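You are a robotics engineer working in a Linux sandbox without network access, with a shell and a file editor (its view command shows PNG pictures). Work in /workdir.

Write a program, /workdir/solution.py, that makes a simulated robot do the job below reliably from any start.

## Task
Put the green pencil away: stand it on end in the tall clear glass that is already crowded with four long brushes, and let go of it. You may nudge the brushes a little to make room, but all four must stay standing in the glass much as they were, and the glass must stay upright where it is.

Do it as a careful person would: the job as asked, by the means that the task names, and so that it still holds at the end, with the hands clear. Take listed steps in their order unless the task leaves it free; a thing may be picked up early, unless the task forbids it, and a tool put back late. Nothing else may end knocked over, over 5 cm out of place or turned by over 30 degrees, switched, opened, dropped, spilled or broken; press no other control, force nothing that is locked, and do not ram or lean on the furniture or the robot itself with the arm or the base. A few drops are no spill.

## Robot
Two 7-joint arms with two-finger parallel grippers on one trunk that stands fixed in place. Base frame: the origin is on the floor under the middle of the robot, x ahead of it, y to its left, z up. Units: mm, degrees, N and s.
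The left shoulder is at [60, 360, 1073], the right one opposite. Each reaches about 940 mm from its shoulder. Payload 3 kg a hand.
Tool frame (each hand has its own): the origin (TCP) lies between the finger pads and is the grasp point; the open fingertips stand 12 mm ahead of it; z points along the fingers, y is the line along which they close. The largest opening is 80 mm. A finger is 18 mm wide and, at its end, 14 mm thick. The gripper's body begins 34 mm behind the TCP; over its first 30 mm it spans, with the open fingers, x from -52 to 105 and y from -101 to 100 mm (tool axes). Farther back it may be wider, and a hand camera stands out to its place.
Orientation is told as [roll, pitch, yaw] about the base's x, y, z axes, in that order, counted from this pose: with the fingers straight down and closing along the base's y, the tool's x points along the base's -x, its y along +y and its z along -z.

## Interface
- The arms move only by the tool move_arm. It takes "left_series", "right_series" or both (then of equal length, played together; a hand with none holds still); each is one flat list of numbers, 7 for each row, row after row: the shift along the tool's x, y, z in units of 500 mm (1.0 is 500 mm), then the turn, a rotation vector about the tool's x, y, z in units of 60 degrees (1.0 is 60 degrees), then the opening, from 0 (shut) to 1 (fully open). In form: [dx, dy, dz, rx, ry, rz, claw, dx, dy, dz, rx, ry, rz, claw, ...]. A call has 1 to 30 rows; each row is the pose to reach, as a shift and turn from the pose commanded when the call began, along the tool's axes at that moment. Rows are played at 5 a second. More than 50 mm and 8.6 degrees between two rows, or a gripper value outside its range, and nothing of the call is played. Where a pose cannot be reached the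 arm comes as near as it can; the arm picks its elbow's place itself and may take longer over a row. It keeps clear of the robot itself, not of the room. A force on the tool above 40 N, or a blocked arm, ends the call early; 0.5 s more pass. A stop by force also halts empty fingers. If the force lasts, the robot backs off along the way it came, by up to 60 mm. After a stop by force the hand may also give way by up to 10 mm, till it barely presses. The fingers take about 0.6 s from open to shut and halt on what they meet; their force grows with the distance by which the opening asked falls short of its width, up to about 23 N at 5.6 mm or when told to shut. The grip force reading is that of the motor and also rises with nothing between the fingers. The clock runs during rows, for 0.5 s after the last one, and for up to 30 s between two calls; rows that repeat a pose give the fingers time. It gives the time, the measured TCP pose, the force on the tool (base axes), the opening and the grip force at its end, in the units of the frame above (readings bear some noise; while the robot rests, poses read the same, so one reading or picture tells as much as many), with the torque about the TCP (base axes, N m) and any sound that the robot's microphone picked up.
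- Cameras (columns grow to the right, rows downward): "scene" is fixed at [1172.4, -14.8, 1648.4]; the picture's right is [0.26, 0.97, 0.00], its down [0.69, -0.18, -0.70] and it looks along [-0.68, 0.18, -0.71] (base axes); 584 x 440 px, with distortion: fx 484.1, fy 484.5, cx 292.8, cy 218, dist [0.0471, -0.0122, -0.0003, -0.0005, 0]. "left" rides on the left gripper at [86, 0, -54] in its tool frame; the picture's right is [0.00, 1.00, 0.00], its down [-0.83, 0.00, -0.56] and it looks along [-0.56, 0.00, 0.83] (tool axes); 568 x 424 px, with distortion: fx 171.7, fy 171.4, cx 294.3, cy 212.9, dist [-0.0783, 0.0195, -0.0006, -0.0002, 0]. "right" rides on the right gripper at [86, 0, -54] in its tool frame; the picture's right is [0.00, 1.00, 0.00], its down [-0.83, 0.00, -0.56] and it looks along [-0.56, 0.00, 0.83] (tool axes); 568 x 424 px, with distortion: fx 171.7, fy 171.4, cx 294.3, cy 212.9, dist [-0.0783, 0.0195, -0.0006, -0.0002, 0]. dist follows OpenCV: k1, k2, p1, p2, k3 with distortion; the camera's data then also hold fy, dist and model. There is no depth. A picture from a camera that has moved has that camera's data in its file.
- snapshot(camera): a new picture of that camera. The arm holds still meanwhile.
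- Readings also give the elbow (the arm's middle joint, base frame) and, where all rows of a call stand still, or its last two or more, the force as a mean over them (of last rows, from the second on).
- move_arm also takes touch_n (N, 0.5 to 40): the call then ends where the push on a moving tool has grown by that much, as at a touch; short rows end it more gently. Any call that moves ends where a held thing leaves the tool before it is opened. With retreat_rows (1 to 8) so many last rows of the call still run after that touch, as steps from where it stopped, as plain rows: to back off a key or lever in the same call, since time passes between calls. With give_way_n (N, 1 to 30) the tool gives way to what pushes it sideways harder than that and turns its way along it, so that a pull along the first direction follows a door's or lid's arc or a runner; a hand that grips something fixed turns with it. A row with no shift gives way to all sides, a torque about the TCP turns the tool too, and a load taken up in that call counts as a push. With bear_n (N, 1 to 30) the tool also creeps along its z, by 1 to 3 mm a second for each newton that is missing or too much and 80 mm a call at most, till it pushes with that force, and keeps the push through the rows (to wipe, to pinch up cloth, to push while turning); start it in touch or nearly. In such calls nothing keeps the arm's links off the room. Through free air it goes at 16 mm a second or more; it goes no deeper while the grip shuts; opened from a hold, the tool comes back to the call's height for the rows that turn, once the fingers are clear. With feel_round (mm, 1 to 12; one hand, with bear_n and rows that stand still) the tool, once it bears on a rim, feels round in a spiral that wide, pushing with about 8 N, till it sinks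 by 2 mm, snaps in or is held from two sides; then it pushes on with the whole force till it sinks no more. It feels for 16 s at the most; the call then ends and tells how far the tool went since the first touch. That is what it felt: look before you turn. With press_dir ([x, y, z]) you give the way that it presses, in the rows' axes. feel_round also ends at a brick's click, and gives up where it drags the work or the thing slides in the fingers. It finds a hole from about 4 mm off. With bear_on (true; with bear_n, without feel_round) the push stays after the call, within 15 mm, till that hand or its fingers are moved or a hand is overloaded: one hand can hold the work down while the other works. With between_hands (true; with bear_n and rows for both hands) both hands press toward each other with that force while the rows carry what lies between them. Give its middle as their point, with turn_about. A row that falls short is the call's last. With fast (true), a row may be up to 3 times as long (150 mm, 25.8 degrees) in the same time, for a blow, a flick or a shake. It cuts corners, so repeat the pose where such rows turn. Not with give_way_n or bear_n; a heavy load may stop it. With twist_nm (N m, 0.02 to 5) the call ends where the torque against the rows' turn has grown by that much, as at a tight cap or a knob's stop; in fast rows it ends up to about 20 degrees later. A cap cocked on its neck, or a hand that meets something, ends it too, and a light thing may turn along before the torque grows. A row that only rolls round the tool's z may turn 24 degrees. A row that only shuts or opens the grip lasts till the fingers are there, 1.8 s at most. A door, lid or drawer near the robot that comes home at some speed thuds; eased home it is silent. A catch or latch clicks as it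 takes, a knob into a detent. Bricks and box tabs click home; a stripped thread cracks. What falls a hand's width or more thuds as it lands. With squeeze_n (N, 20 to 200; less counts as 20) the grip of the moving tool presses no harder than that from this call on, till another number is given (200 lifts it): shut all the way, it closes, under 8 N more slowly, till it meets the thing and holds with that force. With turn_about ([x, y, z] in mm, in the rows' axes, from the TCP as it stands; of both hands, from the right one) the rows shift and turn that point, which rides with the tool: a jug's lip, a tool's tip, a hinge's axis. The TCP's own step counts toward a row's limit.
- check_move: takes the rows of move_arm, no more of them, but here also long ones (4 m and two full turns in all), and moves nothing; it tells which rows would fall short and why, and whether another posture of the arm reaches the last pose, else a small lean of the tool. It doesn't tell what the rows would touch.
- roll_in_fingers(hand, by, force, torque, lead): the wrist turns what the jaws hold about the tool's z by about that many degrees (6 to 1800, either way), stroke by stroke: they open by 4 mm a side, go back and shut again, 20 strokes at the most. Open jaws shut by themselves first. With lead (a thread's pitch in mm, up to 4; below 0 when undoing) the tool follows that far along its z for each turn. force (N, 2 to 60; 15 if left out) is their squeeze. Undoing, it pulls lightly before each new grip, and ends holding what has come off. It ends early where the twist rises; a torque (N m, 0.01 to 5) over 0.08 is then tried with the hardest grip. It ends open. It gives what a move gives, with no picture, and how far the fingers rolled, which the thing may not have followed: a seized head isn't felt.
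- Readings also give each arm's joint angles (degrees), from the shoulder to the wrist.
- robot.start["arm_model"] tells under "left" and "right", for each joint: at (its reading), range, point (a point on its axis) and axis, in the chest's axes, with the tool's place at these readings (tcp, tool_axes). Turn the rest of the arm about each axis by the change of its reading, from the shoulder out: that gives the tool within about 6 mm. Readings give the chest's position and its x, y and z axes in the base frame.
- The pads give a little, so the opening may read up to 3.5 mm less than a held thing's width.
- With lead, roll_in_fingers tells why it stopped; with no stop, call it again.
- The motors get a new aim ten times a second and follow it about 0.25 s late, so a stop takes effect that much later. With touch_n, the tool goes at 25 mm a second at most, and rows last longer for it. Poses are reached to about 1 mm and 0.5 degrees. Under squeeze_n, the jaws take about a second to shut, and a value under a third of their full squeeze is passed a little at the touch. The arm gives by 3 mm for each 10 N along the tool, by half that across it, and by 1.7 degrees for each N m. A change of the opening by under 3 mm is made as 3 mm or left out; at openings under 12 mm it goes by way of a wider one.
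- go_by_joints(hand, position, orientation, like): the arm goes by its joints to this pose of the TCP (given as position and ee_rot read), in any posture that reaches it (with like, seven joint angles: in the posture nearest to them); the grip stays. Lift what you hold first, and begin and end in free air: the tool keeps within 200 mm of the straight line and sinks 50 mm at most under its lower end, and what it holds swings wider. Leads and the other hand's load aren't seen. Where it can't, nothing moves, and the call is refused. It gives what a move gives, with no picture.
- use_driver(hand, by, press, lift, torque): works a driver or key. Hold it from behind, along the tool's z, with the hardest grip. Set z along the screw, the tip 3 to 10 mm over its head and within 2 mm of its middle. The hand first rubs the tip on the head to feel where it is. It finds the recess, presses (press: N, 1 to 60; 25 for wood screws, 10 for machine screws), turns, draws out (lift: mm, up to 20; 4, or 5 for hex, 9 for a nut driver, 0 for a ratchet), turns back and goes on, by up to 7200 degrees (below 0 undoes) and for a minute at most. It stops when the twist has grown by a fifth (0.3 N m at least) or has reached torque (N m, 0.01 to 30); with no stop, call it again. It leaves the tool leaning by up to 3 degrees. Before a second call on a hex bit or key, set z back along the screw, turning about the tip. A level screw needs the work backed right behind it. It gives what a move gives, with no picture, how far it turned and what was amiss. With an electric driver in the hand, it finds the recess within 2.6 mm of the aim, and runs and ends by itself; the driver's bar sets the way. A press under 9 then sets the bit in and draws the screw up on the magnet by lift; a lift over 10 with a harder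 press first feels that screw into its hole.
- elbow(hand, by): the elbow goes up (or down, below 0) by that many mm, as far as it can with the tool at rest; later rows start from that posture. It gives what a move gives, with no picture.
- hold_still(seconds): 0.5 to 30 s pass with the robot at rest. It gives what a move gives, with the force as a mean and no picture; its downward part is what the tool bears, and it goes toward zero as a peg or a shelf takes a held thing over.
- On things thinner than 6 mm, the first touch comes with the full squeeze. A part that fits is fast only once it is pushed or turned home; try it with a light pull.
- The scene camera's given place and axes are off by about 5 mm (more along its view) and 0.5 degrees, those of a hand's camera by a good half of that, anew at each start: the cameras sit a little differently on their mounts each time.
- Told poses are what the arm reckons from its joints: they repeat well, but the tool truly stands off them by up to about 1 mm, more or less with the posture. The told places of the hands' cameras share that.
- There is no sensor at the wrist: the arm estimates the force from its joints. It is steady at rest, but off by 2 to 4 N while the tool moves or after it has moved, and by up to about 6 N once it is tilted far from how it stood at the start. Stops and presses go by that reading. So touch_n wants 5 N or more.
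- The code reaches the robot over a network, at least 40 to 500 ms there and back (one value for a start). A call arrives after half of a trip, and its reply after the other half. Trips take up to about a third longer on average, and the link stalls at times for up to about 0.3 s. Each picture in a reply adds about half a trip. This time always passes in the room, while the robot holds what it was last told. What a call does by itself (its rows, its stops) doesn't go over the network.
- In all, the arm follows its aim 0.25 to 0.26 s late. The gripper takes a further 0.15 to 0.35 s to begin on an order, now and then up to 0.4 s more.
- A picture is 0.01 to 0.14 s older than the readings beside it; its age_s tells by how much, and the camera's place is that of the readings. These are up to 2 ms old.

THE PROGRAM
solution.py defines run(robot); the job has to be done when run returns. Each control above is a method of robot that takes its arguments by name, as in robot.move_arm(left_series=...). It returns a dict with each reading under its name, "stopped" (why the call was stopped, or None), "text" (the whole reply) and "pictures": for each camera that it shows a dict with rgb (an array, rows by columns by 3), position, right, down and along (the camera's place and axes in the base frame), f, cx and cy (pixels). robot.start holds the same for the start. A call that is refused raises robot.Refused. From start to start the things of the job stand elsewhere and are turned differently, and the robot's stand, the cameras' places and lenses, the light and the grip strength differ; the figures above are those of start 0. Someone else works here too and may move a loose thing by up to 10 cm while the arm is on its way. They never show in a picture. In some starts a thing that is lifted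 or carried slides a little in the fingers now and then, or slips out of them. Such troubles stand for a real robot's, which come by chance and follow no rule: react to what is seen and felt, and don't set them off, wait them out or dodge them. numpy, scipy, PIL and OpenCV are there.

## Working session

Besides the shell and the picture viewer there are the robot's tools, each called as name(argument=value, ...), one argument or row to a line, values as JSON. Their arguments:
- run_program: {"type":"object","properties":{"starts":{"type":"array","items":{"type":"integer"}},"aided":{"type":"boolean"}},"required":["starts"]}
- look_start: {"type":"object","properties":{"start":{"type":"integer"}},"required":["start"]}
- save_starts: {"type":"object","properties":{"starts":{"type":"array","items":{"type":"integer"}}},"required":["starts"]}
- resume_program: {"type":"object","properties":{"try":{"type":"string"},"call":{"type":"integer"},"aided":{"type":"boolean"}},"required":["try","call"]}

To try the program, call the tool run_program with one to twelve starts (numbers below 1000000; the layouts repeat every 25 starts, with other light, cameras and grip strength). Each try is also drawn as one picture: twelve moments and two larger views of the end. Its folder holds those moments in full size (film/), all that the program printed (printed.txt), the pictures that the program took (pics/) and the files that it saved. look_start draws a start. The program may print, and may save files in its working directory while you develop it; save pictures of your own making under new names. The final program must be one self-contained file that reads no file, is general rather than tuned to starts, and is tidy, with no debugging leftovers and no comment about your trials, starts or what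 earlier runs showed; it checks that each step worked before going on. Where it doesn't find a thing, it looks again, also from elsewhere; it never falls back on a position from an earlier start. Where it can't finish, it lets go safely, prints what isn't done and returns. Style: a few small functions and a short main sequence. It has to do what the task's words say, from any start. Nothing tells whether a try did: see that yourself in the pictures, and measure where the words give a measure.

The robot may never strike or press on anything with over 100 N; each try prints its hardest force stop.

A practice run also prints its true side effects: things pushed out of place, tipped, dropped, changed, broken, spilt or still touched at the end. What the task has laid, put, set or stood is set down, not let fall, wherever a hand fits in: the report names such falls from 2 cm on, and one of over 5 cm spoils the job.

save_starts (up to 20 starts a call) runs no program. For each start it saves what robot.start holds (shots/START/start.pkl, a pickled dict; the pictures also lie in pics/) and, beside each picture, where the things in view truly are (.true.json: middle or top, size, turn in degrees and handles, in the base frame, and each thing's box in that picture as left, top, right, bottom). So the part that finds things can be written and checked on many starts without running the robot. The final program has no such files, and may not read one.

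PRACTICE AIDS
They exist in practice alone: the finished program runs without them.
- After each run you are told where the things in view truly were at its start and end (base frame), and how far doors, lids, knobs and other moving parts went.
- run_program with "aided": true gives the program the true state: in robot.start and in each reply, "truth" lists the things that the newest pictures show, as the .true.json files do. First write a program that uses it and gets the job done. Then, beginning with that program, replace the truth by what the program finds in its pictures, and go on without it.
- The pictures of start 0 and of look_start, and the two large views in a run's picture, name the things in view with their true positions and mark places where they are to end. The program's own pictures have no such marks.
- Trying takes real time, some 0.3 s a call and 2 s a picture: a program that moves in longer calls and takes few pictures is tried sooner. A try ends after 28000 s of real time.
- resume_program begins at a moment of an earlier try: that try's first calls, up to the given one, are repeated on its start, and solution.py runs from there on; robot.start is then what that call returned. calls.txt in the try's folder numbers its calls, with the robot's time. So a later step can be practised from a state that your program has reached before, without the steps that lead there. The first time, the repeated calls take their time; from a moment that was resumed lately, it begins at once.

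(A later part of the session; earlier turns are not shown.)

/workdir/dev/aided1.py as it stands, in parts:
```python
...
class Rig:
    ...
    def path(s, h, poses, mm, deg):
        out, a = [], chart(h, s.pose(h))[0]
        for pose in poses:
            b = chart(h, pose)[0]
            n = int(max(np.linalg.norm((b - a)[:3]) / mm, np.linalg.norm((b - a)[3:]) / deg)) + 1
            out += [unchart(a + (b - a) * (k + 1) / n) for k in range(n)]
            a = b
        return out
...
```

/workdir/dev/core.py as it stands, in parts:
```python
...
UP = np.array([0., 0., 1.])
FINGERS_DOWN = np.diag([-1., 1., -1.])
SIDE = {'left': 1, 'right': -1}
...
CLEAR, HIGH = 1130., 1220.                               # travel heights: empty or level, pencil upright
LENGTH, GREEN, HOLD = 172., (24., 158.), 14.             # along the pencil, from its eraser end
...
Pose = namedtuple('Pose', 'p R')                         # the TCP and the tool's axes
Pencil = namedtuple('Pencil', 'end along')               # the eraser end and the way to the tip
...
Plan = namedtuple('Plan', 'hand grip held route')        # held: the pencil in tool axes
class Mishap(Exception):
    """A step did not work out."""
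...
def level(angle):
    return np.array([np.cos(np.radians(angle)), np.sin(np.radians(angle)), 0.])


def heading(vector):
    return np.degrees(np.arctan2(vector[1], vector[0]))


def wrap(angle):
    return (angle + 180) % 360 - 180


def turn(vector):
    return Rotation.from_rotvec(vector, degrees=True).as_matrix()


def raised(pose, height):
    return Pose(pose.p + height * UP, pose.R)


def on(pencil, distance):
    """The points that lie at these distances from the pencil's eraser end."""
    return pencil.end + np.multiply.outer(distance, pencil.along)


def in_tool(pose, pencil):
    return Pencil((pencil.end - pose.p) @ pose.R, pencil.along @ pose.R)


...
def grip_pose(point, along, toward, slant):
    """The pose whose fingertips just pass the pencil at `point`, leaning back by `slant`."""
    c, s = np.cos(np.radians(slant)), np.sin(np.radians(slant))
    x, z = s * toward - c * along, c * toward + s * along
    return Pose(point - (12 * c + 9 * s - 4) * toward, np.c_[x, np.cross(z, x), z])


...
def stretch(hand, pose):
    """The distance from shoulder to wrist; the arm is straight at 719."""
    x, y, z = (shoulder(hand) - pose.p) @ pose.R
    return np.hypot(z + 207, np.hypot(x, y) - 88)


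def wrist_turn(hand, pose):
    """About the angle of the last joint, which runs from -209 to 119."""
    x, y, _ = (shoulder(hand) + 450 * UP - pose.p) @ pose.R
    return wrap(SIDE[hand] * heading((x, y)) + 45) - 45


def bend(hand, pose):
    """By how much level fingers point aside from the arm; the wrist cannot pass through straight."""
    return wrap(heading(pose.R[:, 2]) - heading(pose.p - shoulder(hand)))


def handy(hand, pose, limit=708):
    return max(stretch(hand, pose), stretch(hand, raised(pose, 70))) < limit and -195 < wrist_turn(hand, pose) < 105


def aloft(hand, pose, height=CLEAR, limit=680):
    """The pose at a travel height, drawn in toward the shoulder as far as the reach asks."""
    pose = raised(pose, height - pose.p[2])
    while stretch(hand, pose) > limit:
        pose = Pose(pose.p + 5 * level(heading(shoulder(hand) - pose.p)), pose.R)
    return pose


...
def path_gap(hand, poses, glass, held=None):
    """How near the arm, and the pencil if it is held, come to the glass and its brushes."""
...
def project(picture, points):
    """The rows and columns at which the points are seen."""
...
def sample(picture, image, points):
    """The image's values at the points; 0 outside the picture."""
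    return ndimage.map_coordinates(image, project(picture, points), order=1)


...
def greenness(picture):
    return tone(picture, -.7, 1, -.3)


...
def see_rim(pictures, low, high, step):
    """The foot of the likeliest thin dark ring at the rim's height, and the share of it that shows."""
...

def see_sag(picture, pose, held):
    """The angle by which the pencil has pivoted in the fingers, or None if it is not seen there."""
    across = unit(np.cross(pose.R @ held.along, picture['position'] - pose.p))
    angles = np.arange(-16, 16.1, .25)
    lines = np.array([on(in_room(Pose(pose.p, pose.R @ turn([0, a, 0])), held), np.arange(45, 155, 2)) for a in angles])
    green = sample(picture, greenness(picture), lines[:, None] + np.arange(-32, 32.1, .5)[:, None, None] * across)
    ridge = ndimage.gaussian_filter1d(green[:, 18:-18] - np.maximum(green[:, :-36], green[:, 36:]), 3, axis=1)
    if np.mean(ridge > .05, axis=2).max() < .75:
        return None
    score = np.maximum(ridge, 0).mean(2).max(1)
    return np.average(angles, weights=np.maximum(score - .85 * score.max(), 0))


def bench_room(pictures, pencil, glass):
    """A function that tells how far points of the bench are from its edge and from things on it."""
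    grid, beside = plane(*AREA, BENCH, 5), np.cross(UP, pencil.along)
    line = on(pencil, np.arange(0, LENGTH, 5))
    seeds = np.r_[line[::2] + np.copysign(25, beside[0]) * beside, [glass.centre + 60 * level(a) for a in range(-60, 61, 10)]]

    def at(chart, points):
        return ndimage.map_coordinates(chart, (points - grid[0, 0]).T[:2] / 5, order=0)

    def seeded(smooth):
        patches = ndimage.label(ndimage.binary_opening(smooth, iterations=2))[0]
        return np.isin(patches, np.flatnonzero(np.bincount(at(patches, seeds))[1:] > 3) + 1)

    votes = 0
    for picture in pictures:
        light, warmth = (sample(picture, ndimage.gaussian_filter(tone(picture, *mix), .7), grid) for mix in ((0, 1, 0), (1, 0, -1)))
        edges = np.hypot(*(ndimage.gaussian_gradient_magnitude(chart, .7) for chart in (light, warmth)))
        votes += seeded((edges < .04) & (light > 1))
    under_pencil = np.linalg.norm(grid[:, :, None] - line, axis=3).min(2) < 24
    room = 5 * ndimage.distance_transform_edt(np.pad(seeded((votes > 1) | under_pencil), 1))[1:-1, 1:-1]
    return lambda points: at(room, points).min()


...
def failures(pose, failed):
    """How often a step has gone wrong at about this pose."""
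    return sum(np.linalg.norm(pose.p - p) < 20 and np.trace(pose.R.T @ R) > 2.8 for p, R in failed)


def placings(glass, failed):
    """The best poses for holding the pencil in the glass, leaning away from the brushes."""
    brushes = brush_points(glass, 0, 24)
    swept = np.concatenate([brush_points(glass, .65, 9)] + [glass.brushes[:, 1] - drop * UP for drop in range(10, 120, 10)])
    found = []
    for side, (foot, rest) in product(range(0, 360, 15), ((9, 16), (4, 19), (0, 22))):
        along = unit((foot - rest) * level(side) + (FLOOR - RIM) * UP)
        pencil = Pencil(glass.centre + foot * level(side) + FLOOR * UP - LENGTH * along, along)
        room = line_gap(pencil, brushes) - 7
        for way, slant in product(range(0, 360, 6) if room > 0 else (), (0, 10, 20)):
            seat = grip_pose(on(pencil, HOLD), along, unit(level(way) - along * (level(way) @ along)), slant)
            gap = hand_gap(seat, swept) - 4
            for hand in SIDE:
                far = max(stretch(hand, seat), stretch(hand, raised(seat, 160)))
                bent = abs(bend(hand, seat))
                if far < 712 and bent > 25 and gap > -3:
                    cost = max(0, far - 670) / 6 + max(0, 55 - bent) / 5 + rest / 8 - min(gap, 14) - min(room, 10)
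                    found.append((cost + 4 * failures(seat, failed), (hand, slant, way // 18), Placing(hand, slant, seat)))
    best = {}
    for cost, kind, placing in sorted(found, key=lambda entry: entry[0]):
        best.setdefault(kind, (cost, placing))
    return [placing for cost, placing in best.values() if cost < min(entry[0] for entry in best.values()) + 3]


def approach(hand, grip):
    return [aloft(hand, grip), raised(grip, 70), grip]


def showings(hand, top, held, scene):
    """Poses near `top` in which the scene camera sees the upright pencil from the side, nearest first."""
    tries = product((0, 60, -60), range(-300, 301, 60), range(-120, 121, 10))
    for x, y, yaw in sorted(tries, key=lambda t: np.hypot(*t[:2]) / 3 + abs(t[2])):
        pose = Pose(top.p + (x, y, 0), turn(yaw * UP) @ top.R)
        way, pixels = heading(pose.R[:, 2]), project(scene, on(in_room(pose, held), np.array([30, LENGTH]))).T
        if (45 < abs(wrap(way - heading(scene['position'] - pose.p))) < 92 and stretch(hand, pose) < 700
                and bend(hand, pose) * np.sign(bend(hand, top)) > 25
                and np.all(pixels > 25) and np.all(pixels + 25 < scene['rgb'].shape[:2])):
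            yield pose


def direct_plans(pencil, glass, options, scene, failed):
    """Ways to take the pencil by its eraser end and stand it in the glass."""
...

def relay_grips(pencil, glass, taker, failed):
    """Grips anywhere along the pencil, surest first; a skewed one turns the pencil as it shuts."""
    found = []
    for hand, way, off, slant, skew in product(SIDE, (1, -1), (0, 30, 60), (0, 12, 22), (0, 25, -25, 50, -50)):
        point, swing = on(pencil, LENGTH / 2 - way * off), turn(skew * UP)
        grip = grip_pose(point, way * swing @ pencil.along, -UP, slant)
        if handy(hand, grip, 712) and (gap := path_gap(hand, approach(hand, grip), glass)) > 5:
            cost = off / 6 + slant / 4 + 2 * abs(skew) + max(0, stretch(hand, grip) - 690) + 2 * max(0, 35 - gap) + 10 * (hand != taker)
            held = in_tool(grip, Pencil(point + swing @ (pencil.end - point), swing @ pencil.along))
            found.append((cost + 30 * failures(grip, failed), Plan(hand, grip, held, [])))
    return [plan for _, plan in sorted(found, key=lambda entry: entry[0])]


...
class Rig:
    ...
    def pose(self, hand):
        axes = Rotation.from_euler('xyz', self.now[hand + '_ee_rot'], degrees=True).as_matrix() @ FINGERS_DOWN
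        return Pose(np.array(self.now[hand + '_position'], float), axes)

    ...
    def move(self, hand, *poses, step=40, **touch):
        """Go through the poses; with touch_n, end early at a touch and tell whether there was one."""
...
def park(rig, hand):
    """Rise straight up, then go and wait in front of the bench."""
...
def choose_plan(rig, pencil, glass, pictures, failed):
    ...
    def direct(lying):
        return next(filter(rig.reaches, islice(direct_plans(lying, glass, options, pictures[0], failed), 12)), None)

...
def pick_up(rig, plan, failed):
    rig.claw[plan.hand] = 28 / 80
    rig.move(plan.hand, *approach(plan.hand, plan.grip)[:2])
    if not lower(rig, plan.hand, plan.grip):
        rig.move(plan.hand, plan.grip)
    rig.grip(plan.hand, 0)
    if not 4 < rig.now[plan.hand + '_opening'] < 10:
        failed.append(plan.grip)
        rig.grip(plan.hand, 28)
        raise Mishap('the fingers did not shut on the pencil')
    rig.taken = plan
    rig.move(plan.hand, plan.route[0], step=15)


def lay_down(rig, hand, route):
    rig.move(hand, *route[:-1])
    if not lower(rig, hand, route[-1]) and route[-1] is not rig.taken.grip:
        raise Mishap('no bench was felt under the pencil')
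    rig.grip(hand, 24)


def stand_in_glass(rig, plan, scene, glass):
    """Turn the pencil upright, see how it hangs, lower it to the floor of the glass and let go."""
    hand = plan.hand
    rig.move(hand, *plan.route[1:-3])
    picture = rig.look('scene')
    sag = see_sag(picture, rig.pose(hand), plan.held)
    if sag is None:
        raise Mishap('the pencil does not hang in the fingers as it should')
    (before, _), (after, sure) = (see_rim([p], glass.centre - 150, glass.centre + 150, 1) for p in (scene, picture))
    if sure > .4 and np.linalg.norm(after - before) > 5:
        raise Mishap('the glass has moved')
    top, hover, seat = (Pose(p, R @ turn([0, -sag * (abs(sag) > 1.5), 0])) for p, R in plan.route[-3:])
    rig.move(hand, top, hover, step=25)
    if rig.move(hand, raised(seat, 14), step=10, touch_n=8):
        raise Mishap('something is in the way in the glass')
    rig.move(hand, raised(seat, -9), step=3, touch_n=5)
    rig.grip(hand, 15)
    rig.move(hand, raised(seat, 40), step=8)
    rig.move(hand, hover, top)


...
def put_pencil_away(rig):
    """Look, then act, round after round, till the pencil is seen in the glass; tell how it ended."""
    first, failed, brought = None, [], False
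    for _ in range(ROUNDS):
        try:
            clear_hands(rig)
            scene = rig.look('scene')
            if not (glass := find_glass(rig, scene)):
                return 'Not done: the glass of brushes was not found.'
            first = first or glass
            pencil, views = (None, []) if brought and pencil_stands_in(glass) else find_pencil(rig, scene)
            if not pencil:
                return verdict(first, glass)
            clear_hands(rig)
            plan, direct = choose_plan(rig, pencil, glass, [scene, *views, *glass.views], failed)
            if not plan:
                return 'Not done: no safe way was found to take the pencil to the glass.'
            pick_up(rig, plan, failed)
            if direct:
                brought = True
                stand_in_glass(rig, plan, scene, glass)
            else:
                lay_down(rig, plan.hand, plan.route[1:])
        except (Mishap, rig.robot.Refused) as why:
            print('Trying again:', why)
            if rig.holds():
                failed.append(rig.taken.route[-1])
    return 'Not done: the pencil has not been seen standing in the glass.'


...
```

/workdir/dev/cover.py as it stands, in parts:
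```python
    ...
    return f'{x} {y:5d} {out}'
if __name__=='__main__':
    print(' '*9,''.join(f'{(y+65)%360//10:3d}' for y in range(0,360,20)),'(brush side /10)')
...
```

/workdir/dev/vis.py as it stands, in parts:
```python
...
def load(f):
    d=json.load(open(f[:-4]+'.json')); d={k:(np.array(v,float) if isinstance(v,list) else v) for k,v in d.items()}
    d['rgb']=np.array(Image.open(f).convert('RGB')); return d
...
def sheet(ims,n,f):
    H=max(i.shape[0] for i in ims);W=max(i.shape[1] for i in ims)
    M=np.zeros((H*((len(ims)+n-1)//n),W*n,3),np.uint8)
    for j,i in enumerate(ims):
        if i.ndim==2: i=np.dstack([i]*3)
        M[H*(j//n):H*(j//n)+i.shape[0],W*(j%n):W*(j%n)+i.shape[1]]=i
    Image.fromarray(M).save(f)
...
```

```bash
cd /workdir && cp dev/core.py dev/core_v2.py && python - <<'EOF'
s=open('dev/core.py').read()
def rep(a,b):
    global s
    assert s.count(a)==1,(s.count(a),a)
    s=s.replace(a,b)
def cut(a,b,new):
    global s
    i=s.index(a); j=s.index(b,i); s=s[:i]+new+s[j:]
cut("def see_sag(","def bench_room(",'''def see_sag(picture, pose, held):
    """The angle by which the pencil has pivoted in the fingers, told by where its green ends, or None."""
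    angles = np.arange(-12, 31 - np.degrees(np.arcsin(held.along[2])), .1)
    edge = on(held, GREEN[1]) + 4 * np.cross(held.along, (0, 1, 0))
    points = np.array([turn([0, angle, 0]) @ edge for angle in angles])[:, None] + np.outer(np.arange(-30, 31), (0, 1, 0))
    green = sample(picture, greenness(picture), pose.p + points @ pose.R.T)
    profile = green[:, 25:-25].max(1) - np.median(green, axis=1)
    body = np.flatnonzero(profile > profile.max() / 2)
    return angles[body[0]] if profile.max() > .12 else None


''')
cut("def showings(","def relay_grips(",'''def direct_plans(pencil, glass, options, failed):
    """Ways to take the pencil by its eraser end and stand it in the glass."""
    for hand, slant, seat in options:
        grip = grip_pose(on(pencil, HOLD), pencil.along, -UP, slant)
        if handy(hand, grip) and not failures(grip, failed) and path_gap(hand, approach(hand, grip), glass) > 20:
            held, top = in_tool(grip, pencil), aloft(hand, seat, HIGH, 710)
            look = aloft(hand, Pose(seat.p - 80 * level(heading(seat.R[:, 2])), seat.R), HIGH, 700)
            route = [raised(grip, 70), aloft(hand, grip), aloft(hand, grip, CLEAR + 40), look, top, raised(seat, 165)]
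            if path_gap(hand, route, glass, held) > -3:
                yield Plan(hand, grip, held, route + [seat])


''')
rep("else (), (0, 10, 20)):","else (), (10, 15, 20)):")
rep("direct_plans(lying, glass, options, pictures[0], failed)","direct_plans(lying, glass, options, failed)")
rep("""    rig.taken = plan
    rig.move(plan.hand, plan.route[0], step=15)
""","""    rig.taken = plan
""")
rep("""                lay_down(rig, plan.hand, plan.route[1:])
""","""                rig.move(plan.hand, plan.route[0], step=15)
                lay_down(rig, plan.hand, plan.route[1:])
""")
cut("def stand_in_glass(","    if rig.move(hand, raised(seat, 14)",'''def stand_in_glass(rig, plan, glass):
    """Turn the pencil upright, see how it hangs, lower it to the floor of the glass and let go."""
    hand = plan.hand
    before = see_sag(rig.look(hand), rig.pose(hand), plan.held)
    rig.move(hand, plan.route[0], step=15)
    rig.move(hand, *plan.route[1:-3])
    picture = rig.look(hand)
    after = see_sag(picture, rig.pose(hand), plan.held)
    if before is None or after is None:
        raise Mishap('the pencil does not hang in the fingers as it should')
    top, hover, seat = (Pose(p, R @ turn([0, before - after, 0])) for p, R in plan.route[-3:])
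    rig.move(hand, top, step=25)
    see_sag(rig.look(hand), rig.pose(hand), plan.held)
    rig.move(hand, hover, step=25)
    see_sag(rig.look(hand), rig.pose(hand), plan.held)
''')
rep("stand_in_glass(rig, plan, scene, glass)","stand_in_glass(rig, plan, glass)")
open('dev/core.py','w').write(s)
EOF
cat dev/core.py dev/harness.py > solution.py && python -c "
import solution as s, numpy as np
a=np.array([-1.,0,0]); print(np.cross(a,(0,1,0)), s.turn([0,10,0])@a)"
```

```text
[ 0.  0. -1.] [-0.98480775  0.          0.17364818]
```

run_program(
  starts=[25,28,36,37,32,29],
  aided=true,
)

```text
start 25: the program ran to its end; ended at 166 s after 69 calls; force stops 0; side effects: none; picture: runs/012_start25/film.png
truly, at the start (base frame, mm): pencil middle [631.0, -140.0, 804.0], turned -101.0 degrees; tall glass middle [641.0, 468.0, 875.0], turned -169.0 degrees; art brush middle [623.0, 458.0, 926.0], turned -151.0 degrees; art brush middle [631.0, 449.0, 926.0], turned -119.0 degrees; art brush middle [648.0, 447.0, 926.0], turned -71.0 degrees; art brush middle [657.0, 456.0, 924.0], turned -75.0 degrees
truly, at the end (base frame, mm): pencil middle [626.0, 469.0, 898.0], turned 52.0 degrees; tall glass middle [641.0, 468.0, 875.0], turned -169.0 degrees; art brush middle [625.0, 454.0, 926.0], turned -132.0 degrees; art brush middle [631.0, 449.0, 926.0], turned -117.0 degrees; art brush middle [648.0, 447.0, 926.0], turned -72.0 degrees; art brush middle [657.0, 456.0, 924.0], turned -75.0 degrees
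find_glass [639.8 467.8] n4 err [-1.2 -0.2] [0.3s]
find_pencil [ 629.9 -140.7] -101 err 0.9 -0.9 0.4 [1.9s]
choose_plan DIRECT left slant 10 n7 to [628. 485.] way -108 checks 1 [0.6s]
see_sag 1.3999999999999524 inhand [0.9 0.8 0.5] sag 0.6 [0.0s]
Trying again: the pencil has slipped out of the fingers
find_glass [639.8 468. ] n4 err [-1.2  0. ] [0.3s]
find_pencil [ 630.7 -137.6] -100 err 0.9 -1.1 -0.3 [2.0s]
choose_plan DIRECT left slant 10 n7 to [631. 489.] way -108 checks 1 [0.6s]
see_sag 1.799999999999951 inhand [0.4 0.4 0.1] sag 0.2 [0.0s]
see_sag 11.699999999999918 inhand [-2.2  0.   7.9] sag 5.1 [0.0s]
see_sag None inhand [-2.4  0.5  7.9] sag 5.0 [0.0s]
see_sag 9.099999999999923 inhand [-2.7  0.3  7.9] sag 5.0 [0.0s]
GLASS CHANGED [[0.0, 0.0], [2.0, -4.0], [0.0, 0.0], [0.0, 0.0], [0.0, 0.0]]
find_glass [639.8 467.7] n3 err [-1.2 -0.3] [0.3s]
The pencil stands in the glass, but not all four brushes are seen as they were.

start 28: the program ran to its end; ended at 371 s after 156 calls; force stops 0; side effects: none; picture: runs/012_start28/film.png
truly, at the start (base frame, mm): pencil middle [758.0, -169.0, 804.0], turned -56.0 degrees; tall glass middle [758.0, 225.0, 875.0], turned -80.0 degrees; art brush middle [768.0, 206.0, 926.0], turned -62.0 degrees; art brush middle [777.0, 214.0, 926.0], turned -30.0 degrees; art brush middle [779.0, 232.0, 926.0], turned 18.0 degrees; art brush middle [770.0, 241.0, 924.0], turned 14.0 degrees
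truly, at the end (base frame, mm): pencil middle [751.0, 222.0, 896.0], turned 34.0 degrees; tall glass middle [758.0, 225.0, 875.0], turned -80.0 degrees; art brush middle [770.0, 207.0, 926.0], turned -52.0 degrees; art brush middle [776.0, 214.0, 926.0], turned -33.0 degrees; art brush middle [780.0, 222.0, 926.0], turned -32.0 degrees; art brush middle [771.0, 233.0, 921.0], turned -9.0 degrees
truly, parts that move: engraver emergency stop slides from 0 (shut) to 6 (open) mm: 0 at the start, 0 to 0 on the way, 0 at the end
find_glass [758.3 225.8] n4 err [0.3 0.8] [0.3s]
find_pencil [ 757.5 -167.8] -55 err -1.3 0.3 0.6 [2.0s]
choose_plan DIRECT left slant 10 n7 to [741. 221.] way -53 checks 1 [0.4s]
see_sag 5.499999999999936 inhand [-1.8 -1.   0.6] sag 0.1 [0.0s]
Trying again: the pencil has slipped out of the fingers
find_glass [758.3 225.8] n4 err [0.3 0.8] [0.3s]
find_pencil [ 756.  -166.6] -55 err -1.7 -0.0 0.6 [2.0s]
choose_plan DIRECT left slant 10 n7 to [741. 221.] way -53 checks 1 [0.4s]
see_sag 5.499999999999936 inhand [-1.2 -0.5  0.6] sag 0.2 [0.0s]
see_sag None inhand [-2.   1.6  1.5] sag 0.6 [0.0s]
Trying again: the pencil does not hang in the fingers as it should
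find_glass [758.5 225.7] n4 err [0.5 0.7] [0.2s]
find_pencil [ 755.6 -167.7] -55 err -1.3 0.4 0.6 [2.0s]
choose_plan DIRECT right slant 15 n7 to [737. 213.] way 6 checks 1 [0.6s]
see_sag 8.399999999999928 inhand [-1.6 -0.3  0.6] sag -0.1 [0.0s]
see_sag None inhand [-0.9  0.3  1.9] sag 1.1 [0.0s]
Trying again: the pencil does not hang in the fingers as it should
Trying again: the pencil has slipped out of the fingers
find_glass [758.2 226.2] n4 err [0.2 1.2] [0.3s]
find_pencil [ 755.7 -168.7] -55 err -1.2 0.5 -0.2 [2.0s]
choose_plan DIRECT left slant 15 n7 to [729. 207.] way 42 checks 1 [0.4s]
see_sag 12.099999999999916 inhand [-1.2 -1.1  0.6] sag 0.1 [0.0s]
Trying again: the pencil has slipped out of the fingers
find_glass [758.3 225.7] n4 err [0.3 0.7] [0.2s]
find_pencil [ 731.8 -142.8] -55 err -1.1 0.5 0.6 [2.0s]
choose_plan DIRECT left slant 15 n7 to [729. 207.] way 42 checks 1 [0.4s]
see_sag 11.099999999999916 inhand [-1.7 -1.4  0.6] sag -0.1 [0.0s]
see_sag 6.899999999999935 inhand [-0.5  0.2  3. ] sag 2.0 [0.0s]
see_sag 7.299999999999933 inhand [-0.3  0.   3.1] sag 2.1 [0.0s]
see_sag 3.499999999999945 inhand [-0.4  0.2  3.4] sag 2.3 [0.0s]
GLASS CHANGED [[0.0, 0.0], [2.0, 1.0], [0.0, 0.0], [1.0, -9.0], [-2.0, 2.0]]
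GLASS CHANGED [[0.0, 0.0], [0.0, 0.0], [-1.0, 0.0], [0.0, -1.0], [3.0, -10.0]]
find_glass [758.2 225.8] n4 err [0.2 0.8] [0.3s]
The pencil stands in the glass, but not all four brushes are seen as they were.

start 36: the program ran to its end; ended at 350 s after 156 calls; force stops 0; side effects: none; picture: runs/012_start36/film.png
truly, at the start (base frame, mm): pencil middle [774.0, -62.0, 804.0], turned 50.0 degrees; tall glass middle [697.0, 195.0, 875.0], turned -106.0 degrees; art brush middle [698.0, 174.0, 926.0], turned -88.0 degrees; art brush middle [709.0, 177.0, 926.0], turned -56.0 degrees; art brush middle [719.0, 192.0, 926.0], turned -8.0 degrees; art brush middle [715.0, 204.0, 924.0], turned -11.0 degrees; eraser middle [750.0, -298.0, 806.0], turned -90.0 degrees
truly, at the end (base frame, mm): pencil middle [679.0, 195.0, 899.0], turned -19.0 degrees; tall glass middle [697.0, 195.0, 875.0], turned -106.0 degrees; art brush middle [698.0, 174.0, 926.0], turned -88.0 degrees; art brush middle [709.0, 177.0, 926.0], turned -56.0 degrees; art brush middle [719.0, 192.0, 926.0], turned -8.0 degrees; art brush middle [715.0, 204.0, 924.0], turned -12.0 degrees
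truly, parts that move: engraver emergency stop slides from 0 (shut) to 6 (open) mm: 0 at the start, 0 to 0 on the way, 0 at the end
find_glass [696.2 195.3] n4 err [-0.8  0.3] [0.3s]
find_pencil [773.8 -62.3] 50 err -0.3 -0.1 -0.2 [2.0s]
choose_plan DIRECT right slant 10 n7 to [671. 194.] way -18 checks 1 [0.6s]
see_sag 3.199999999999946 inhand [0.  0.2 1. ] sag 0.8 [0.0s]
Trying again: the pencil has slipped out of the fingers
find_glass [696.2 195.2] n4 err [-0.8  0.2] [0.3s]
find_pencil [740.  -5.] 61 err 0.4 1.4 -0.0 [2.0s]
choose_plan DIRECT left slant 10 n7 to [678. 200.] way -77 checks 1 [0.6s]
see_sag 5.199999999999939 inhand [ 0.2 -0.   0.6] sag 0.5 [0.0s]
see_sag None inhand [1.  0.  4.2] sag 3.4 [0.0s]
Trying again: the pencil does not hang in the fingers as it should
Trying again: the pencil has slipped out of the fingers
find_glass [696.2 195.2] n4 err [-0.8  0.2] [0.2s]
find_pencil [734.8  -7. ] 61 err -0.6 1.1 -0.5 [2.0s]
choose_plan DIRECT right slant 20 n7 to [670. 194.] way -17 checks 1 [0.6s]
see_sag -12.0 inhand [ 0.4 -0.1  0.2] sag 0.3 [0.0s]
see_sag None inhand [1.8 0.3 4.3] sag 3.7 [0.0s]
Trying again: the pencil does not hang in the fingers as it should
find_glass [696.3 195.3] n4 err [-0.7  0.3] [0.3s]
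find_pencil [733.8  -5.7] 61 err -0.3 1.2 -0.5 [1.9s]
choose_plan DIRECT left slant 10 n7 to [678. 200.] way -77 checks 1 [0.6s]
see_sag 6.399999999999935 inhand [0.2 0.8 0.6] sag 0.5 [0.0s]
see_sag None inhand [0.2 0.  3.1] sag 2.4 [0.0s]
Trying again: the pencil does not hang in the fingers as it should
find_glass [696.2 195.5] n4 err [-0.8  0.5] [0.3s]
find_pencil [732.7  -4.9] 60 err 0.8 0.8 0.3 [2.0s]
choose_plan DIRECT right slant 10 n7 to [671. 194.] way -18 checks 1 [0.6s]
see_sag 8.299999999999926 inhand [ 0.3 -0.5  0.4] sag 0.4 [0.0s]
see_sag 10.59999999999992 inhand [-0.1  0.1  6.2] sag 4.5 [0.0s]
see_sag None inhand [-0.6  0.1  5.4] sag 3.8 [0.0s]
see_sag None inhand [-0.7  0.2  5.7] sag 4.0 [0.0s]
find_glass [696.2 195.2] n4 err [-0.8  0.2] [0.3s]
Done: the pencil stands in the glass, and the brushes are as they were.

start 37: the program ran to its end; ended at 89 s after 44 calls; force stops 0; side effects: none; picture: runs/012_start37/film.png
truly, at the start (base frame, mm): pencil middle [740.0, -20.0, 804.0], turned -9.0 degrees; tall glass middle [782.0, -84.0, 875.0], turned -2.0 degrees; art brush middle [802.0, -78.0, 926.0], turned 16.0 degrees; art brush middle [796.0, -68.0, 926.0], turned 48.0 degrees; art brush middle [780.0, -62.0, 926.0], turned 96.0 degrees; art brush middle [769.0, -69.0, 924.0], turned 92.0 degrees
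truly, at the end (base frame, mm): pencil middle [790.0, -101.0, 900.0], turned 107.0 degrees; tall glass middle [782.0, -84.0, 875.0], turned -2.0 degrees; art brush middle [802.0, -78.0, 926.0], turned 16.0 degrees; art brush middle [796.0, -68.0, 926.0], turned 48.0 degrees; art brush middle [780.0, -62.0, 926.0], turned 96.0 degrees; art brush middle [769.0, -69.0, 924.0], turned 92.0 degrees
find_glass [781.  -83.8] n3 err [-1.   0.2] [0.3s]
find_pencil [738.5 -19.3] -9 err -1.6 0.5 0.0 [2.0s]
choose_plan DIRECT right slant 15 n7 to [ 791. -106.] way 79 checks 1 [0.5s]
see_sag 4.899999999999942 inhand [-1.5 -0.3  1.1] sag 0.3 [0.0s]
see_sag 4.99999999999994 inhand [-2.7  0.3  0.5] sag -0.5 [0.0s]
see_sag 3.999999999999943 inhand [-2.1  0.3  0.7] sag -0.1 [0.0s]
see_sag 0.9999999999999538 inhand [-2.6  0.1 -0.2] sag -0.9 [0.0s]
find_glass [781.  -83.8] n3 err [-1.   0.2] [0.3s]
The pencil stands in the glass, but not all four brushes are seen as they were.

start 32: the program ran to its end; ended at 337 s after 137 calls; force stops 0; side effects: none; picture: runs/012_start32/film.png
truly, at the start (base frame, mm): pencil middle [779.0, 29.0, 804.0], turned -61.0 degrees; tall glass middle [859.0, 238.0, 875.0], turned -94.0 degrees; art brush middle [864.0, 217.0, 926.0], turned -76.0 degrees; art brush middle [875.0, 223.0, 926.0], turned -44.0 degrees; art brush middle [881.0, 239.0, 926.0], turned 4.0 degrees; art brush middle [875.0, 250.0, 924.0], turned 1.0 degrees
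truly, at the end (base frame, mm): pencil middle [855.0, 246.0, 896.0], turned -114.0 degrees; tall glass middle [859.0, 238.0, 875.0], turned -94.0 degrees; art brush middle [864.0, 217.0, 926.0], turned -75.0 degrees; art brush middle [875.0, 223.0, 926.0], turned -44.0 degrees; art brush middle [881.0, 239.0, 926.0], turned 3.0 degrees; art brush middle [875.0, 250.0, 924.0], turned 0.0 degrees
truly, parts that move: engraver emergency stop slides from 0 (shut) to 6 (open) mm: 0 at the start, 0 to 0 on the way, 0 at the end; engraver hood turns from 0 (shut) to 135 (open) degrees: -0 at the start, -0 to -0 on the way, -0 at the end; engraver park button slides from 0 (shut) to 3 (open) mm: -0 at the start, -0 to -0 on the way, -0 at the end
find_glass [857.8 238.5] n4 err [-1.2  0.5] [0.3s]
find_pencil [778.9  29.9] -61 err -0.8 0.3 -0.2 [2.0s]
choose_plan DIRECT left slant 10 n7 to [839. 239.] way -65 checks 1 [0.5s]
see_sag 5.29999999999994 inhand [-2.  -0.2  0.1] sag -0.4 [0.0s]
see_sag None inhand [-1.   0.1  0.3] sag -0.0 [0.0s]
Trying again: the pencil does not hang in the fingers as it should
find_glass [857.7 238.3] n4 err [-1.3  0.3] [0.3s]
find_pencil [780.8  29.6] -61 err -0.6 0.1 0.0 [2.0s]
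choose_plan DIRECT left slant 20 n7 to [838. 233.] way -41 checks 1 [0.5s]
see_sag 2.7999999999999474 inhand [-0.8  0.   0.4] sag -0.0 [0.0s]
see_sag None inhand [ 0.2 -0.9  0.8] sag 0.6 [0.0s]
Trying again: the pencil does not hang in the fingers as it should
find_glass [858.  238.3] n4 err [-1.   0.3] [0.3s]
find_pencil [782.1  29.5] -61 err -0.4 0.3 -0.1 [1.9s]
choose_plan DIRECT left slant 10 n7 to [839. 238.] way -65 checks 1 [0.5s]
see_sag 5.499999999999936 inhand [-0.6  0.   0. ] sag -0.1 [0.0s]
see_sag None inhand [ 0.1 -0.   0.2] sag 0.2 [0.0s]
Trying again: the pencil does not hang in the fingers as it should
find_glass [857.7 238.3] n4 err [-1.3  0.3] [0.2s]
find_pencil [782.3  29.7] -61 err -1.0 -0.3 -0.3 [2.0s]
choose_plan DIRECT left slant 10 n7 to [827. 238.] way 47 checks 1 [0.5s]
see_sag 4.79999999999994 inhand [-1.2  0.4 -0.1] sag -0.3 [0.0s]
see_sag 12.69999999999991 inhand [-0.5 -0.5  1.5] sag 1.0 [0.0s]
see_sag 14.999999999999904 inhand [-0.5 -0.8  0.8] sag 0.5 [0.0s]
see_sag 8.899999999999928 inhand [-0.9 -0.1  0.9] sag 0.5 [0.0s]
find_glass [857.8 238.3] n4 err [-1.2  0.3] [0.3s]
Done: the pencil stands in the glass, and the brushes are as they were.

start 29: the program ran to its end; ended at 351 s after 174 calls; force stops 0; side effects: none; picture: runs/012_start29/film.png
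truly, at the start (base frame, mm): pencil middle [766.0, -39.0, 804.0], turned -124.0 degrees; tall glass middle [772.0, 92.0, 875.0], turned 114.0 degrees; art brush middle [758.0, 108.0, 926.0], turned 133.0 degrees; art brush middle [751.0, 98.0, 926.0], turned 164.0 degrees; art brush middle [753.0, 80.0, 926.0], turned -148.0 degrees; art brush middle [764.0, 74.0, 924.0], turned -151.0 degrees
truly, at the end (base frame, mm): pencil middle [777.0, 83.0, 897.0], turned 98.0 degrees; tall glass middle [772.0, 92.0, 875.0], turned 114.0 degrees; art brush middle [758.0, 108.0, 926.0], turned 133.0 degrees; art brush middle [751.0, 98.0, 926.0], turned 164.0 degrees; art brush middle [753.0, 80.0, 926.0], turned -148.0 degrees; art brush middle [764.0, 74.0, 924.0], turned -151.0 degrees
find_glass [770.8  92.7] n4 err [-1.2  0.7] [0.5s]
find_pencil [766.1 -38.8] -124 err -0.2 -0.1 -0.2 [3.9s]
choose_plan RELAY right slant 12 n3 to [ 725. -150.] way 105 checks 6 [0.9s]
find_glass [770.7  92.7] n4 err [-1.3  0.7] [0.5s]
find_pencil [ 724.4 -149.7] -75 err -0.2 0.4 0.0 [3.9s]
choose_plan DIRECT left slant 10 n7 to [793. 115.] way -97 checks 1 [0.3s]
see_sag 4.1999999999999424 inhand [-0.6 -0.7  0.4] sag 0.2 [0.0s]
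see_sag None inhand [ 1.9 -0.  10.5] sag 8.1 [0.0s]
Trying again: the pencil does not hang in the fingers as it should
find_glass [770.8  92.7] n4 err [-1.2  0.7] [0.5s]
find_pencil [ 724.4 -150.2] -76 err 0.3 0.3 -0.6 [1.9s]
choose_plan DIRECT left slant 10 n7 to [793. 115.] way -97 checks 1 [0.4s]
see_sag 4.79999999999994 inhand [ 0.2 -1.1 -0.2] sag -0.1 [0.0s]
see_sag 9.89999999999992 inhand [-0.5 -0.2  0.1] sag -0.1 [0.0s]
see_sag 10.699999999999918 inhand [-0.9  0.5  0.3] sag 0.0 [0.0s]
see_sag 11.499999999999915 inhand [-1.2  0.6  0.7] sag 0.2 [0.0s]
find_glass [770.8  92.7] n4 err [-1.2  0.7] [0.5s]
Done: the pencil stands in the glass, and the brushes are as they were.
```

```bash
cd /workdir && cat > dev/held.py <<'EOF'
import sys,pickle,glob; sys.path.insert(0,'dev')
from core import *
def entries(pats):
    for f in sorted(sum((glob.glob(f'runs/{p}/log.pkl') for p in pats),[])):
        for e in pickle.load(open(f,'rb')):
            if 'stand_in_glass' in e['name'] and e['cam']!='scene':
                h,held=e['held']; P=Pose(*e['poses'][h]); held=Pencil(*held)
                t=[t for t in e['truth'] if t['name']=='pencil']
                sag=None
                if t:
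                    c=(np.array(t[0]['centre'])-P.p)@P.R; m=on(held,86)
                    sag=wrap(np.degrees(np.arctan2(c[2],-c[0])-np.arctan2(m[2],-m[0])))
                yield f.split('/')[1],e,P,held,sag
if __name__=='__main__':
    from vis import sheet
    T=[]
    for n,e,P,held,sag in entries(sys.argv[1:]):
        pic=e['pic']; im=pic['rgb'][190:400,int(pic['cx'])-45:int(pic['cx'])+45].copy()
        im=cv2.resize(im,None,fx=2,fy=2,interpolation=cv2.INTER_CUBIC)
        for s,col in((24,(255,0,255)),(158,(0,0,255)),(172,(0,255,255))):
            r,c=project(pic,P.p+P.R@turn([0,sag,0])@on(held,s)); y=int((r-190+.5)*2); cv2.line(im,(0,y),(40,y),col,1)
        cv2.putText(im,f"{n[-2:]} sl{np.degrees(np.arcsin(held.along[2])):.0f} {sag:.1f} z{P.p[2]:.0f}",(2,12),0,.42,(255,255,0),1)
        T.append(im)
    sheet(T[:30],10,'dev/out.png')
EOF
python dev/held.py '012_start25' '012_start28' '012_start32' '012_start37'
```

```text
(no output)
```

View /workdir/dev/out.png

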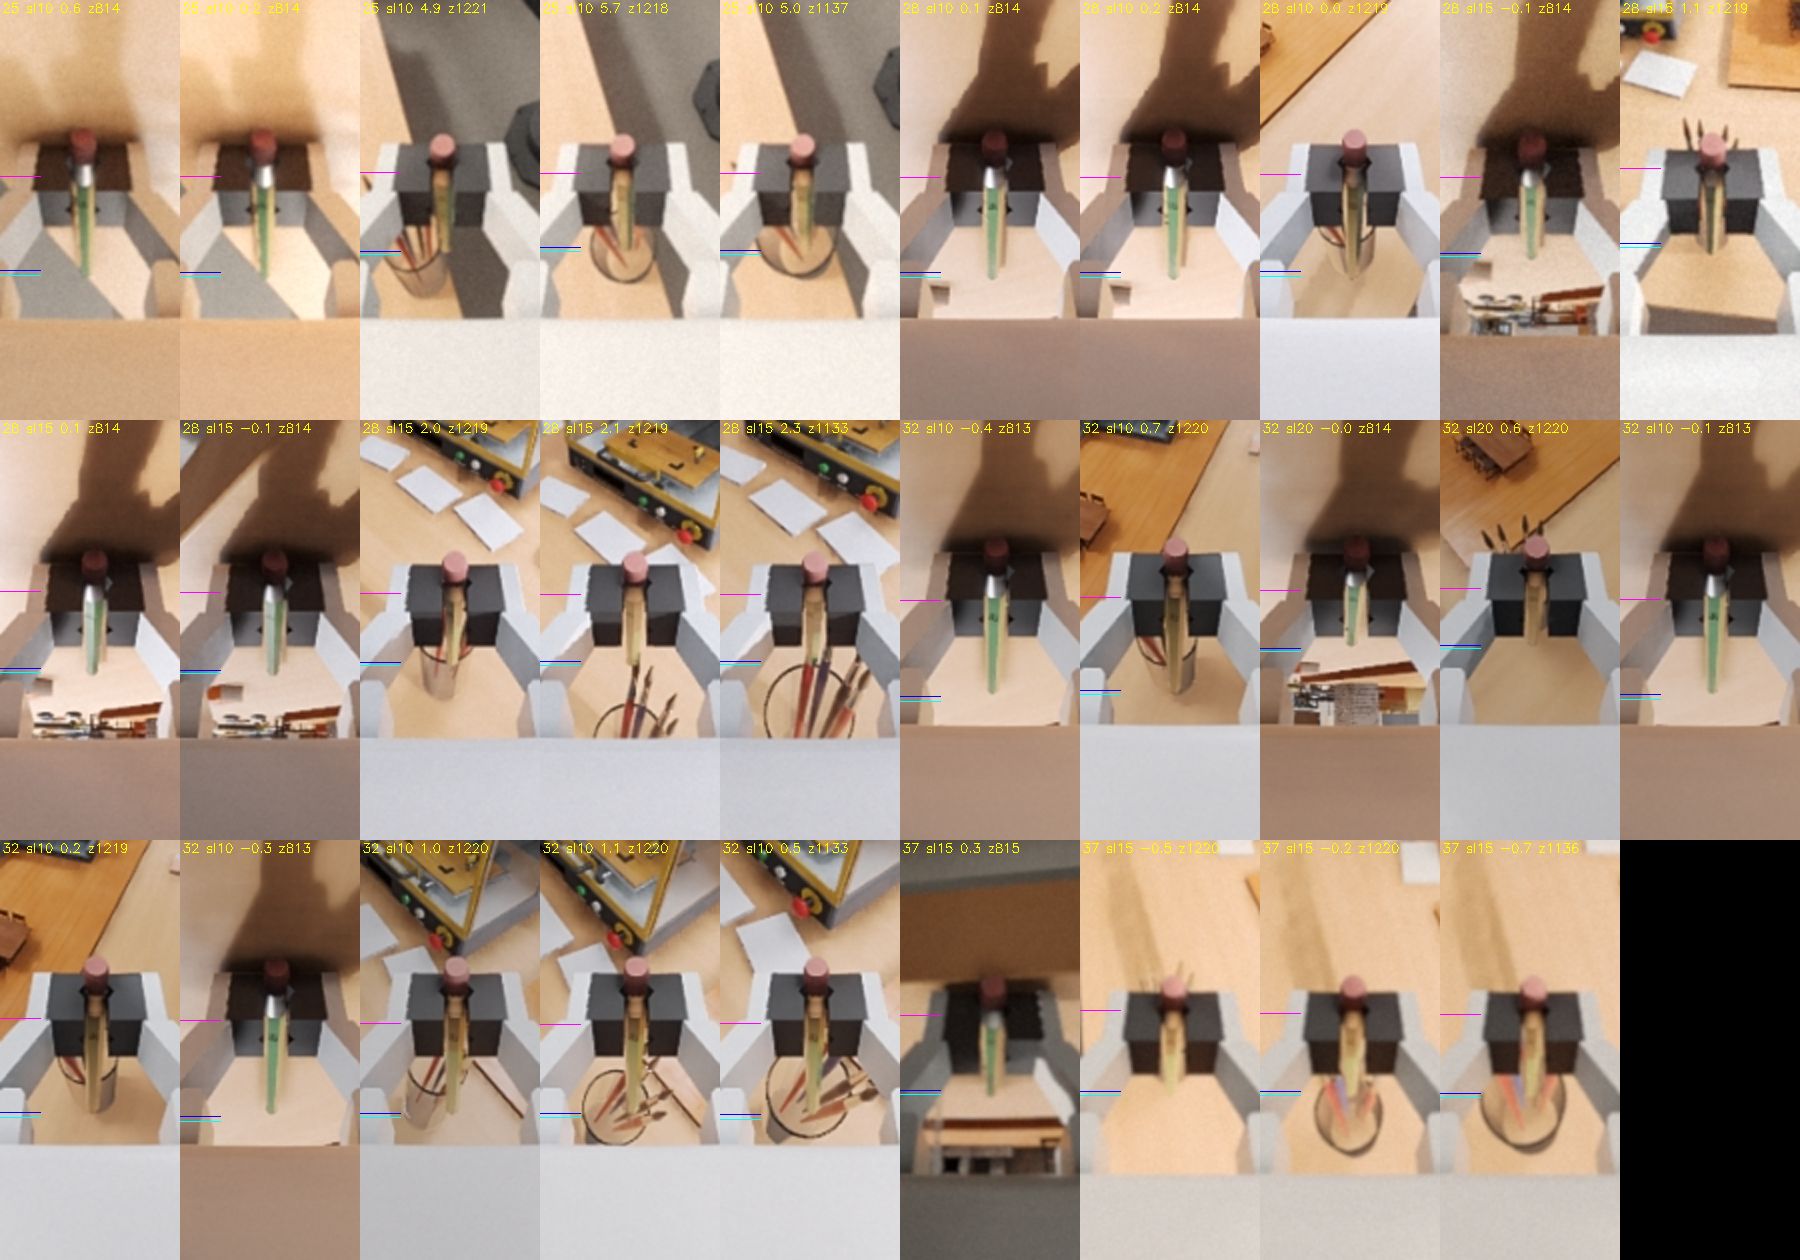

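```bash
cd /workdir && cp dev/core_v2.py dev/core.py && python - <<'EOF'
s=open('dev/core.py').read()
def rep(a,b):
    global s
    assert s.count(a)==1,(s.count(a),a)
    s=s.replace(a,b)
def cut(a,b,new):
    global s
    i=s.index(a); j=s.index(b,i); s=s[:i]+new+s[j:]
rep("angles = np.arange(-16, 16.1, .25)","angles = np.arange(-16, 26, .25)")
rep("np.arange(-32, 32.1, .5)","np.arange(-26, 26.1, .5)")
cut("def showings(","def relay_grips(",'''def showing(hand, seat):
    """The pose in which the upright pencil is shown to the other hand's camera."""
    pose = Pose(np.array([720., 0, HIGH]), seat.R)
    return Pose(pose.p, turn((np.copysign(35, bend(hand, seat)) - bend(hand, pose)) * UP) @ seat.R)


def watching(hand):
    """The pose from which this hand's camera looks level at the pencil that is shown."""
    return Pose(np.array([595., 285 * SIDE[hand], 1210]), turn(-66 * SIDE[hand] * UP) @ turn([0, -48, 0]) @ FINGERS_DOWN)


def direct_plans(pencil, glass, options, failed):
    """Ways to take the pencil by its eraser end and stand it in the glass."""
    for hand, slant, seat in options:
        grip = grip_pose(on(pencil, HOLD), pencil.along, -UP, slant)
        if handy(hand, grip) and not failures(grip, failed) and path_gap(hand, approach(hand, grip), glass) > 20:
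            held, rise = in_tool(grip, pencil), [raised(grip, 70), aloft(hand, grip), aloft(hand, grip, CLEAR + 40)]
            route = [*rise, showing(hand, seat), aloft(hand, seat, HIGH, 710), raised(seat, 165)]
            if path_gap(hand, route, glass, held) > -3:
                yield Plan(hand, grip, held, route + [seat])


''')
rep("direct_plans(lying, glass, options, pictures[0], failed)","direct_plans(lying, glass, options, failed)")
cut("def stand_in_glass(","    rig.move(hand, top, hover, step=25)",'''def check_hang(rig, plan):
    """By how much the upright pencil has pivoted in the fingers, as the other hand's camera sees it."""
    other = min(SIDE, key=lambda side: side == plan.hand)
    rig.claw[other] = 1.
    rig.move(other, watching(other))
    sag = see_sag(rig.look(other), rig.pose(plan.hand), plan.held)
    park(rig, other)
    if sag is None or abs(sag) > 15:
        raise Mishap('the pencil does not hang in the fingers as it should')
    return sag if abs(sag) > 1 else 0


def check_glass(rig, scene, glass):
    """Make sure that the scene camera does not see the glass elsewhere than it did."""
    (before, was), (after, now) = (see_rim([p], glass.centre - 150, glass.centre + 150, 1) for p in (scene, rig.look('scene')))
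    if min(was, now) > .4 and np.linalg.norm(after - before) > 5:
        raise Mishap('the glass has moved')


def stand_in_glass(rig, plan, scene, glass):
    """Turn the pencil upright, see how it hangs, lower it to the floor of the glass and let go."""
    hand = plan.hand
    rig.move(hand, *plan.route[1:-3])
    sag = check_hang(rig, plan)
    check_glass(rig, scene, glass)
    top, hover, seat = (Pose(p, R @ turn([0, -sag, 0])) for p, R in plan.route[-3:])
''')
rep("    rig.move(hand, top, hover, step=25)\n","    rig.move(hand, top, hover, step=30)\n")
open('dev/core.py','w').write(s)
EOF
cat dev/core.py dev/harness.py > solution.py && python -c "
import solution as s, numpy as np
np.set_printoptions(suppress=True, precision=2)
P=s.watching('right'); print(P.R[:,2], P.p+P.R@(86,0,-54), P.R@(-.56,0,.83), s.stretch('right',P), s.wrist_turn('right',P))"
grep -hB1 -A3 "^see_sag None" runs/012_start{28,36}/trace.txt runs/009_start29/trace.txt | grep -E "^(lay_down|rest|park)" | sed -E 's/err \[[^]]*\]//; s/F \[[^]]*\]//' | grep -E "open 0|left the" | cut -c1-200
```

```text
[ 0.3   0.68 -0.67] [ 555.27 -374.23 1182.22] [ 0.4   0.91 -0.14] 464.09380242833817 -95.13171718122078
lay_down left [701.3 -68.8 883.7]  [ 27  56  14  60 -24  67 106]  open 0.0 t 115.5  inhand [13.2  0.2 69. ] sag 40.8 stopped in row 23 (left hand): the held thing left the tool; the commanded pose is 
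park left [ 676.2  -51.6 1129.5]  [ 29  43  14  47 -19  92 100]  open 0.0 t 117.5  
lay_down left [728.  -81.1 962.8]  [ 17  46  24  76 -33  45  36]  open 0.0 t 1363.7  inhand [ 56.3   0.  138. ] sag 59.2 stopped in row 21 (left hand): the held thing left the tool; the commanded pose
```

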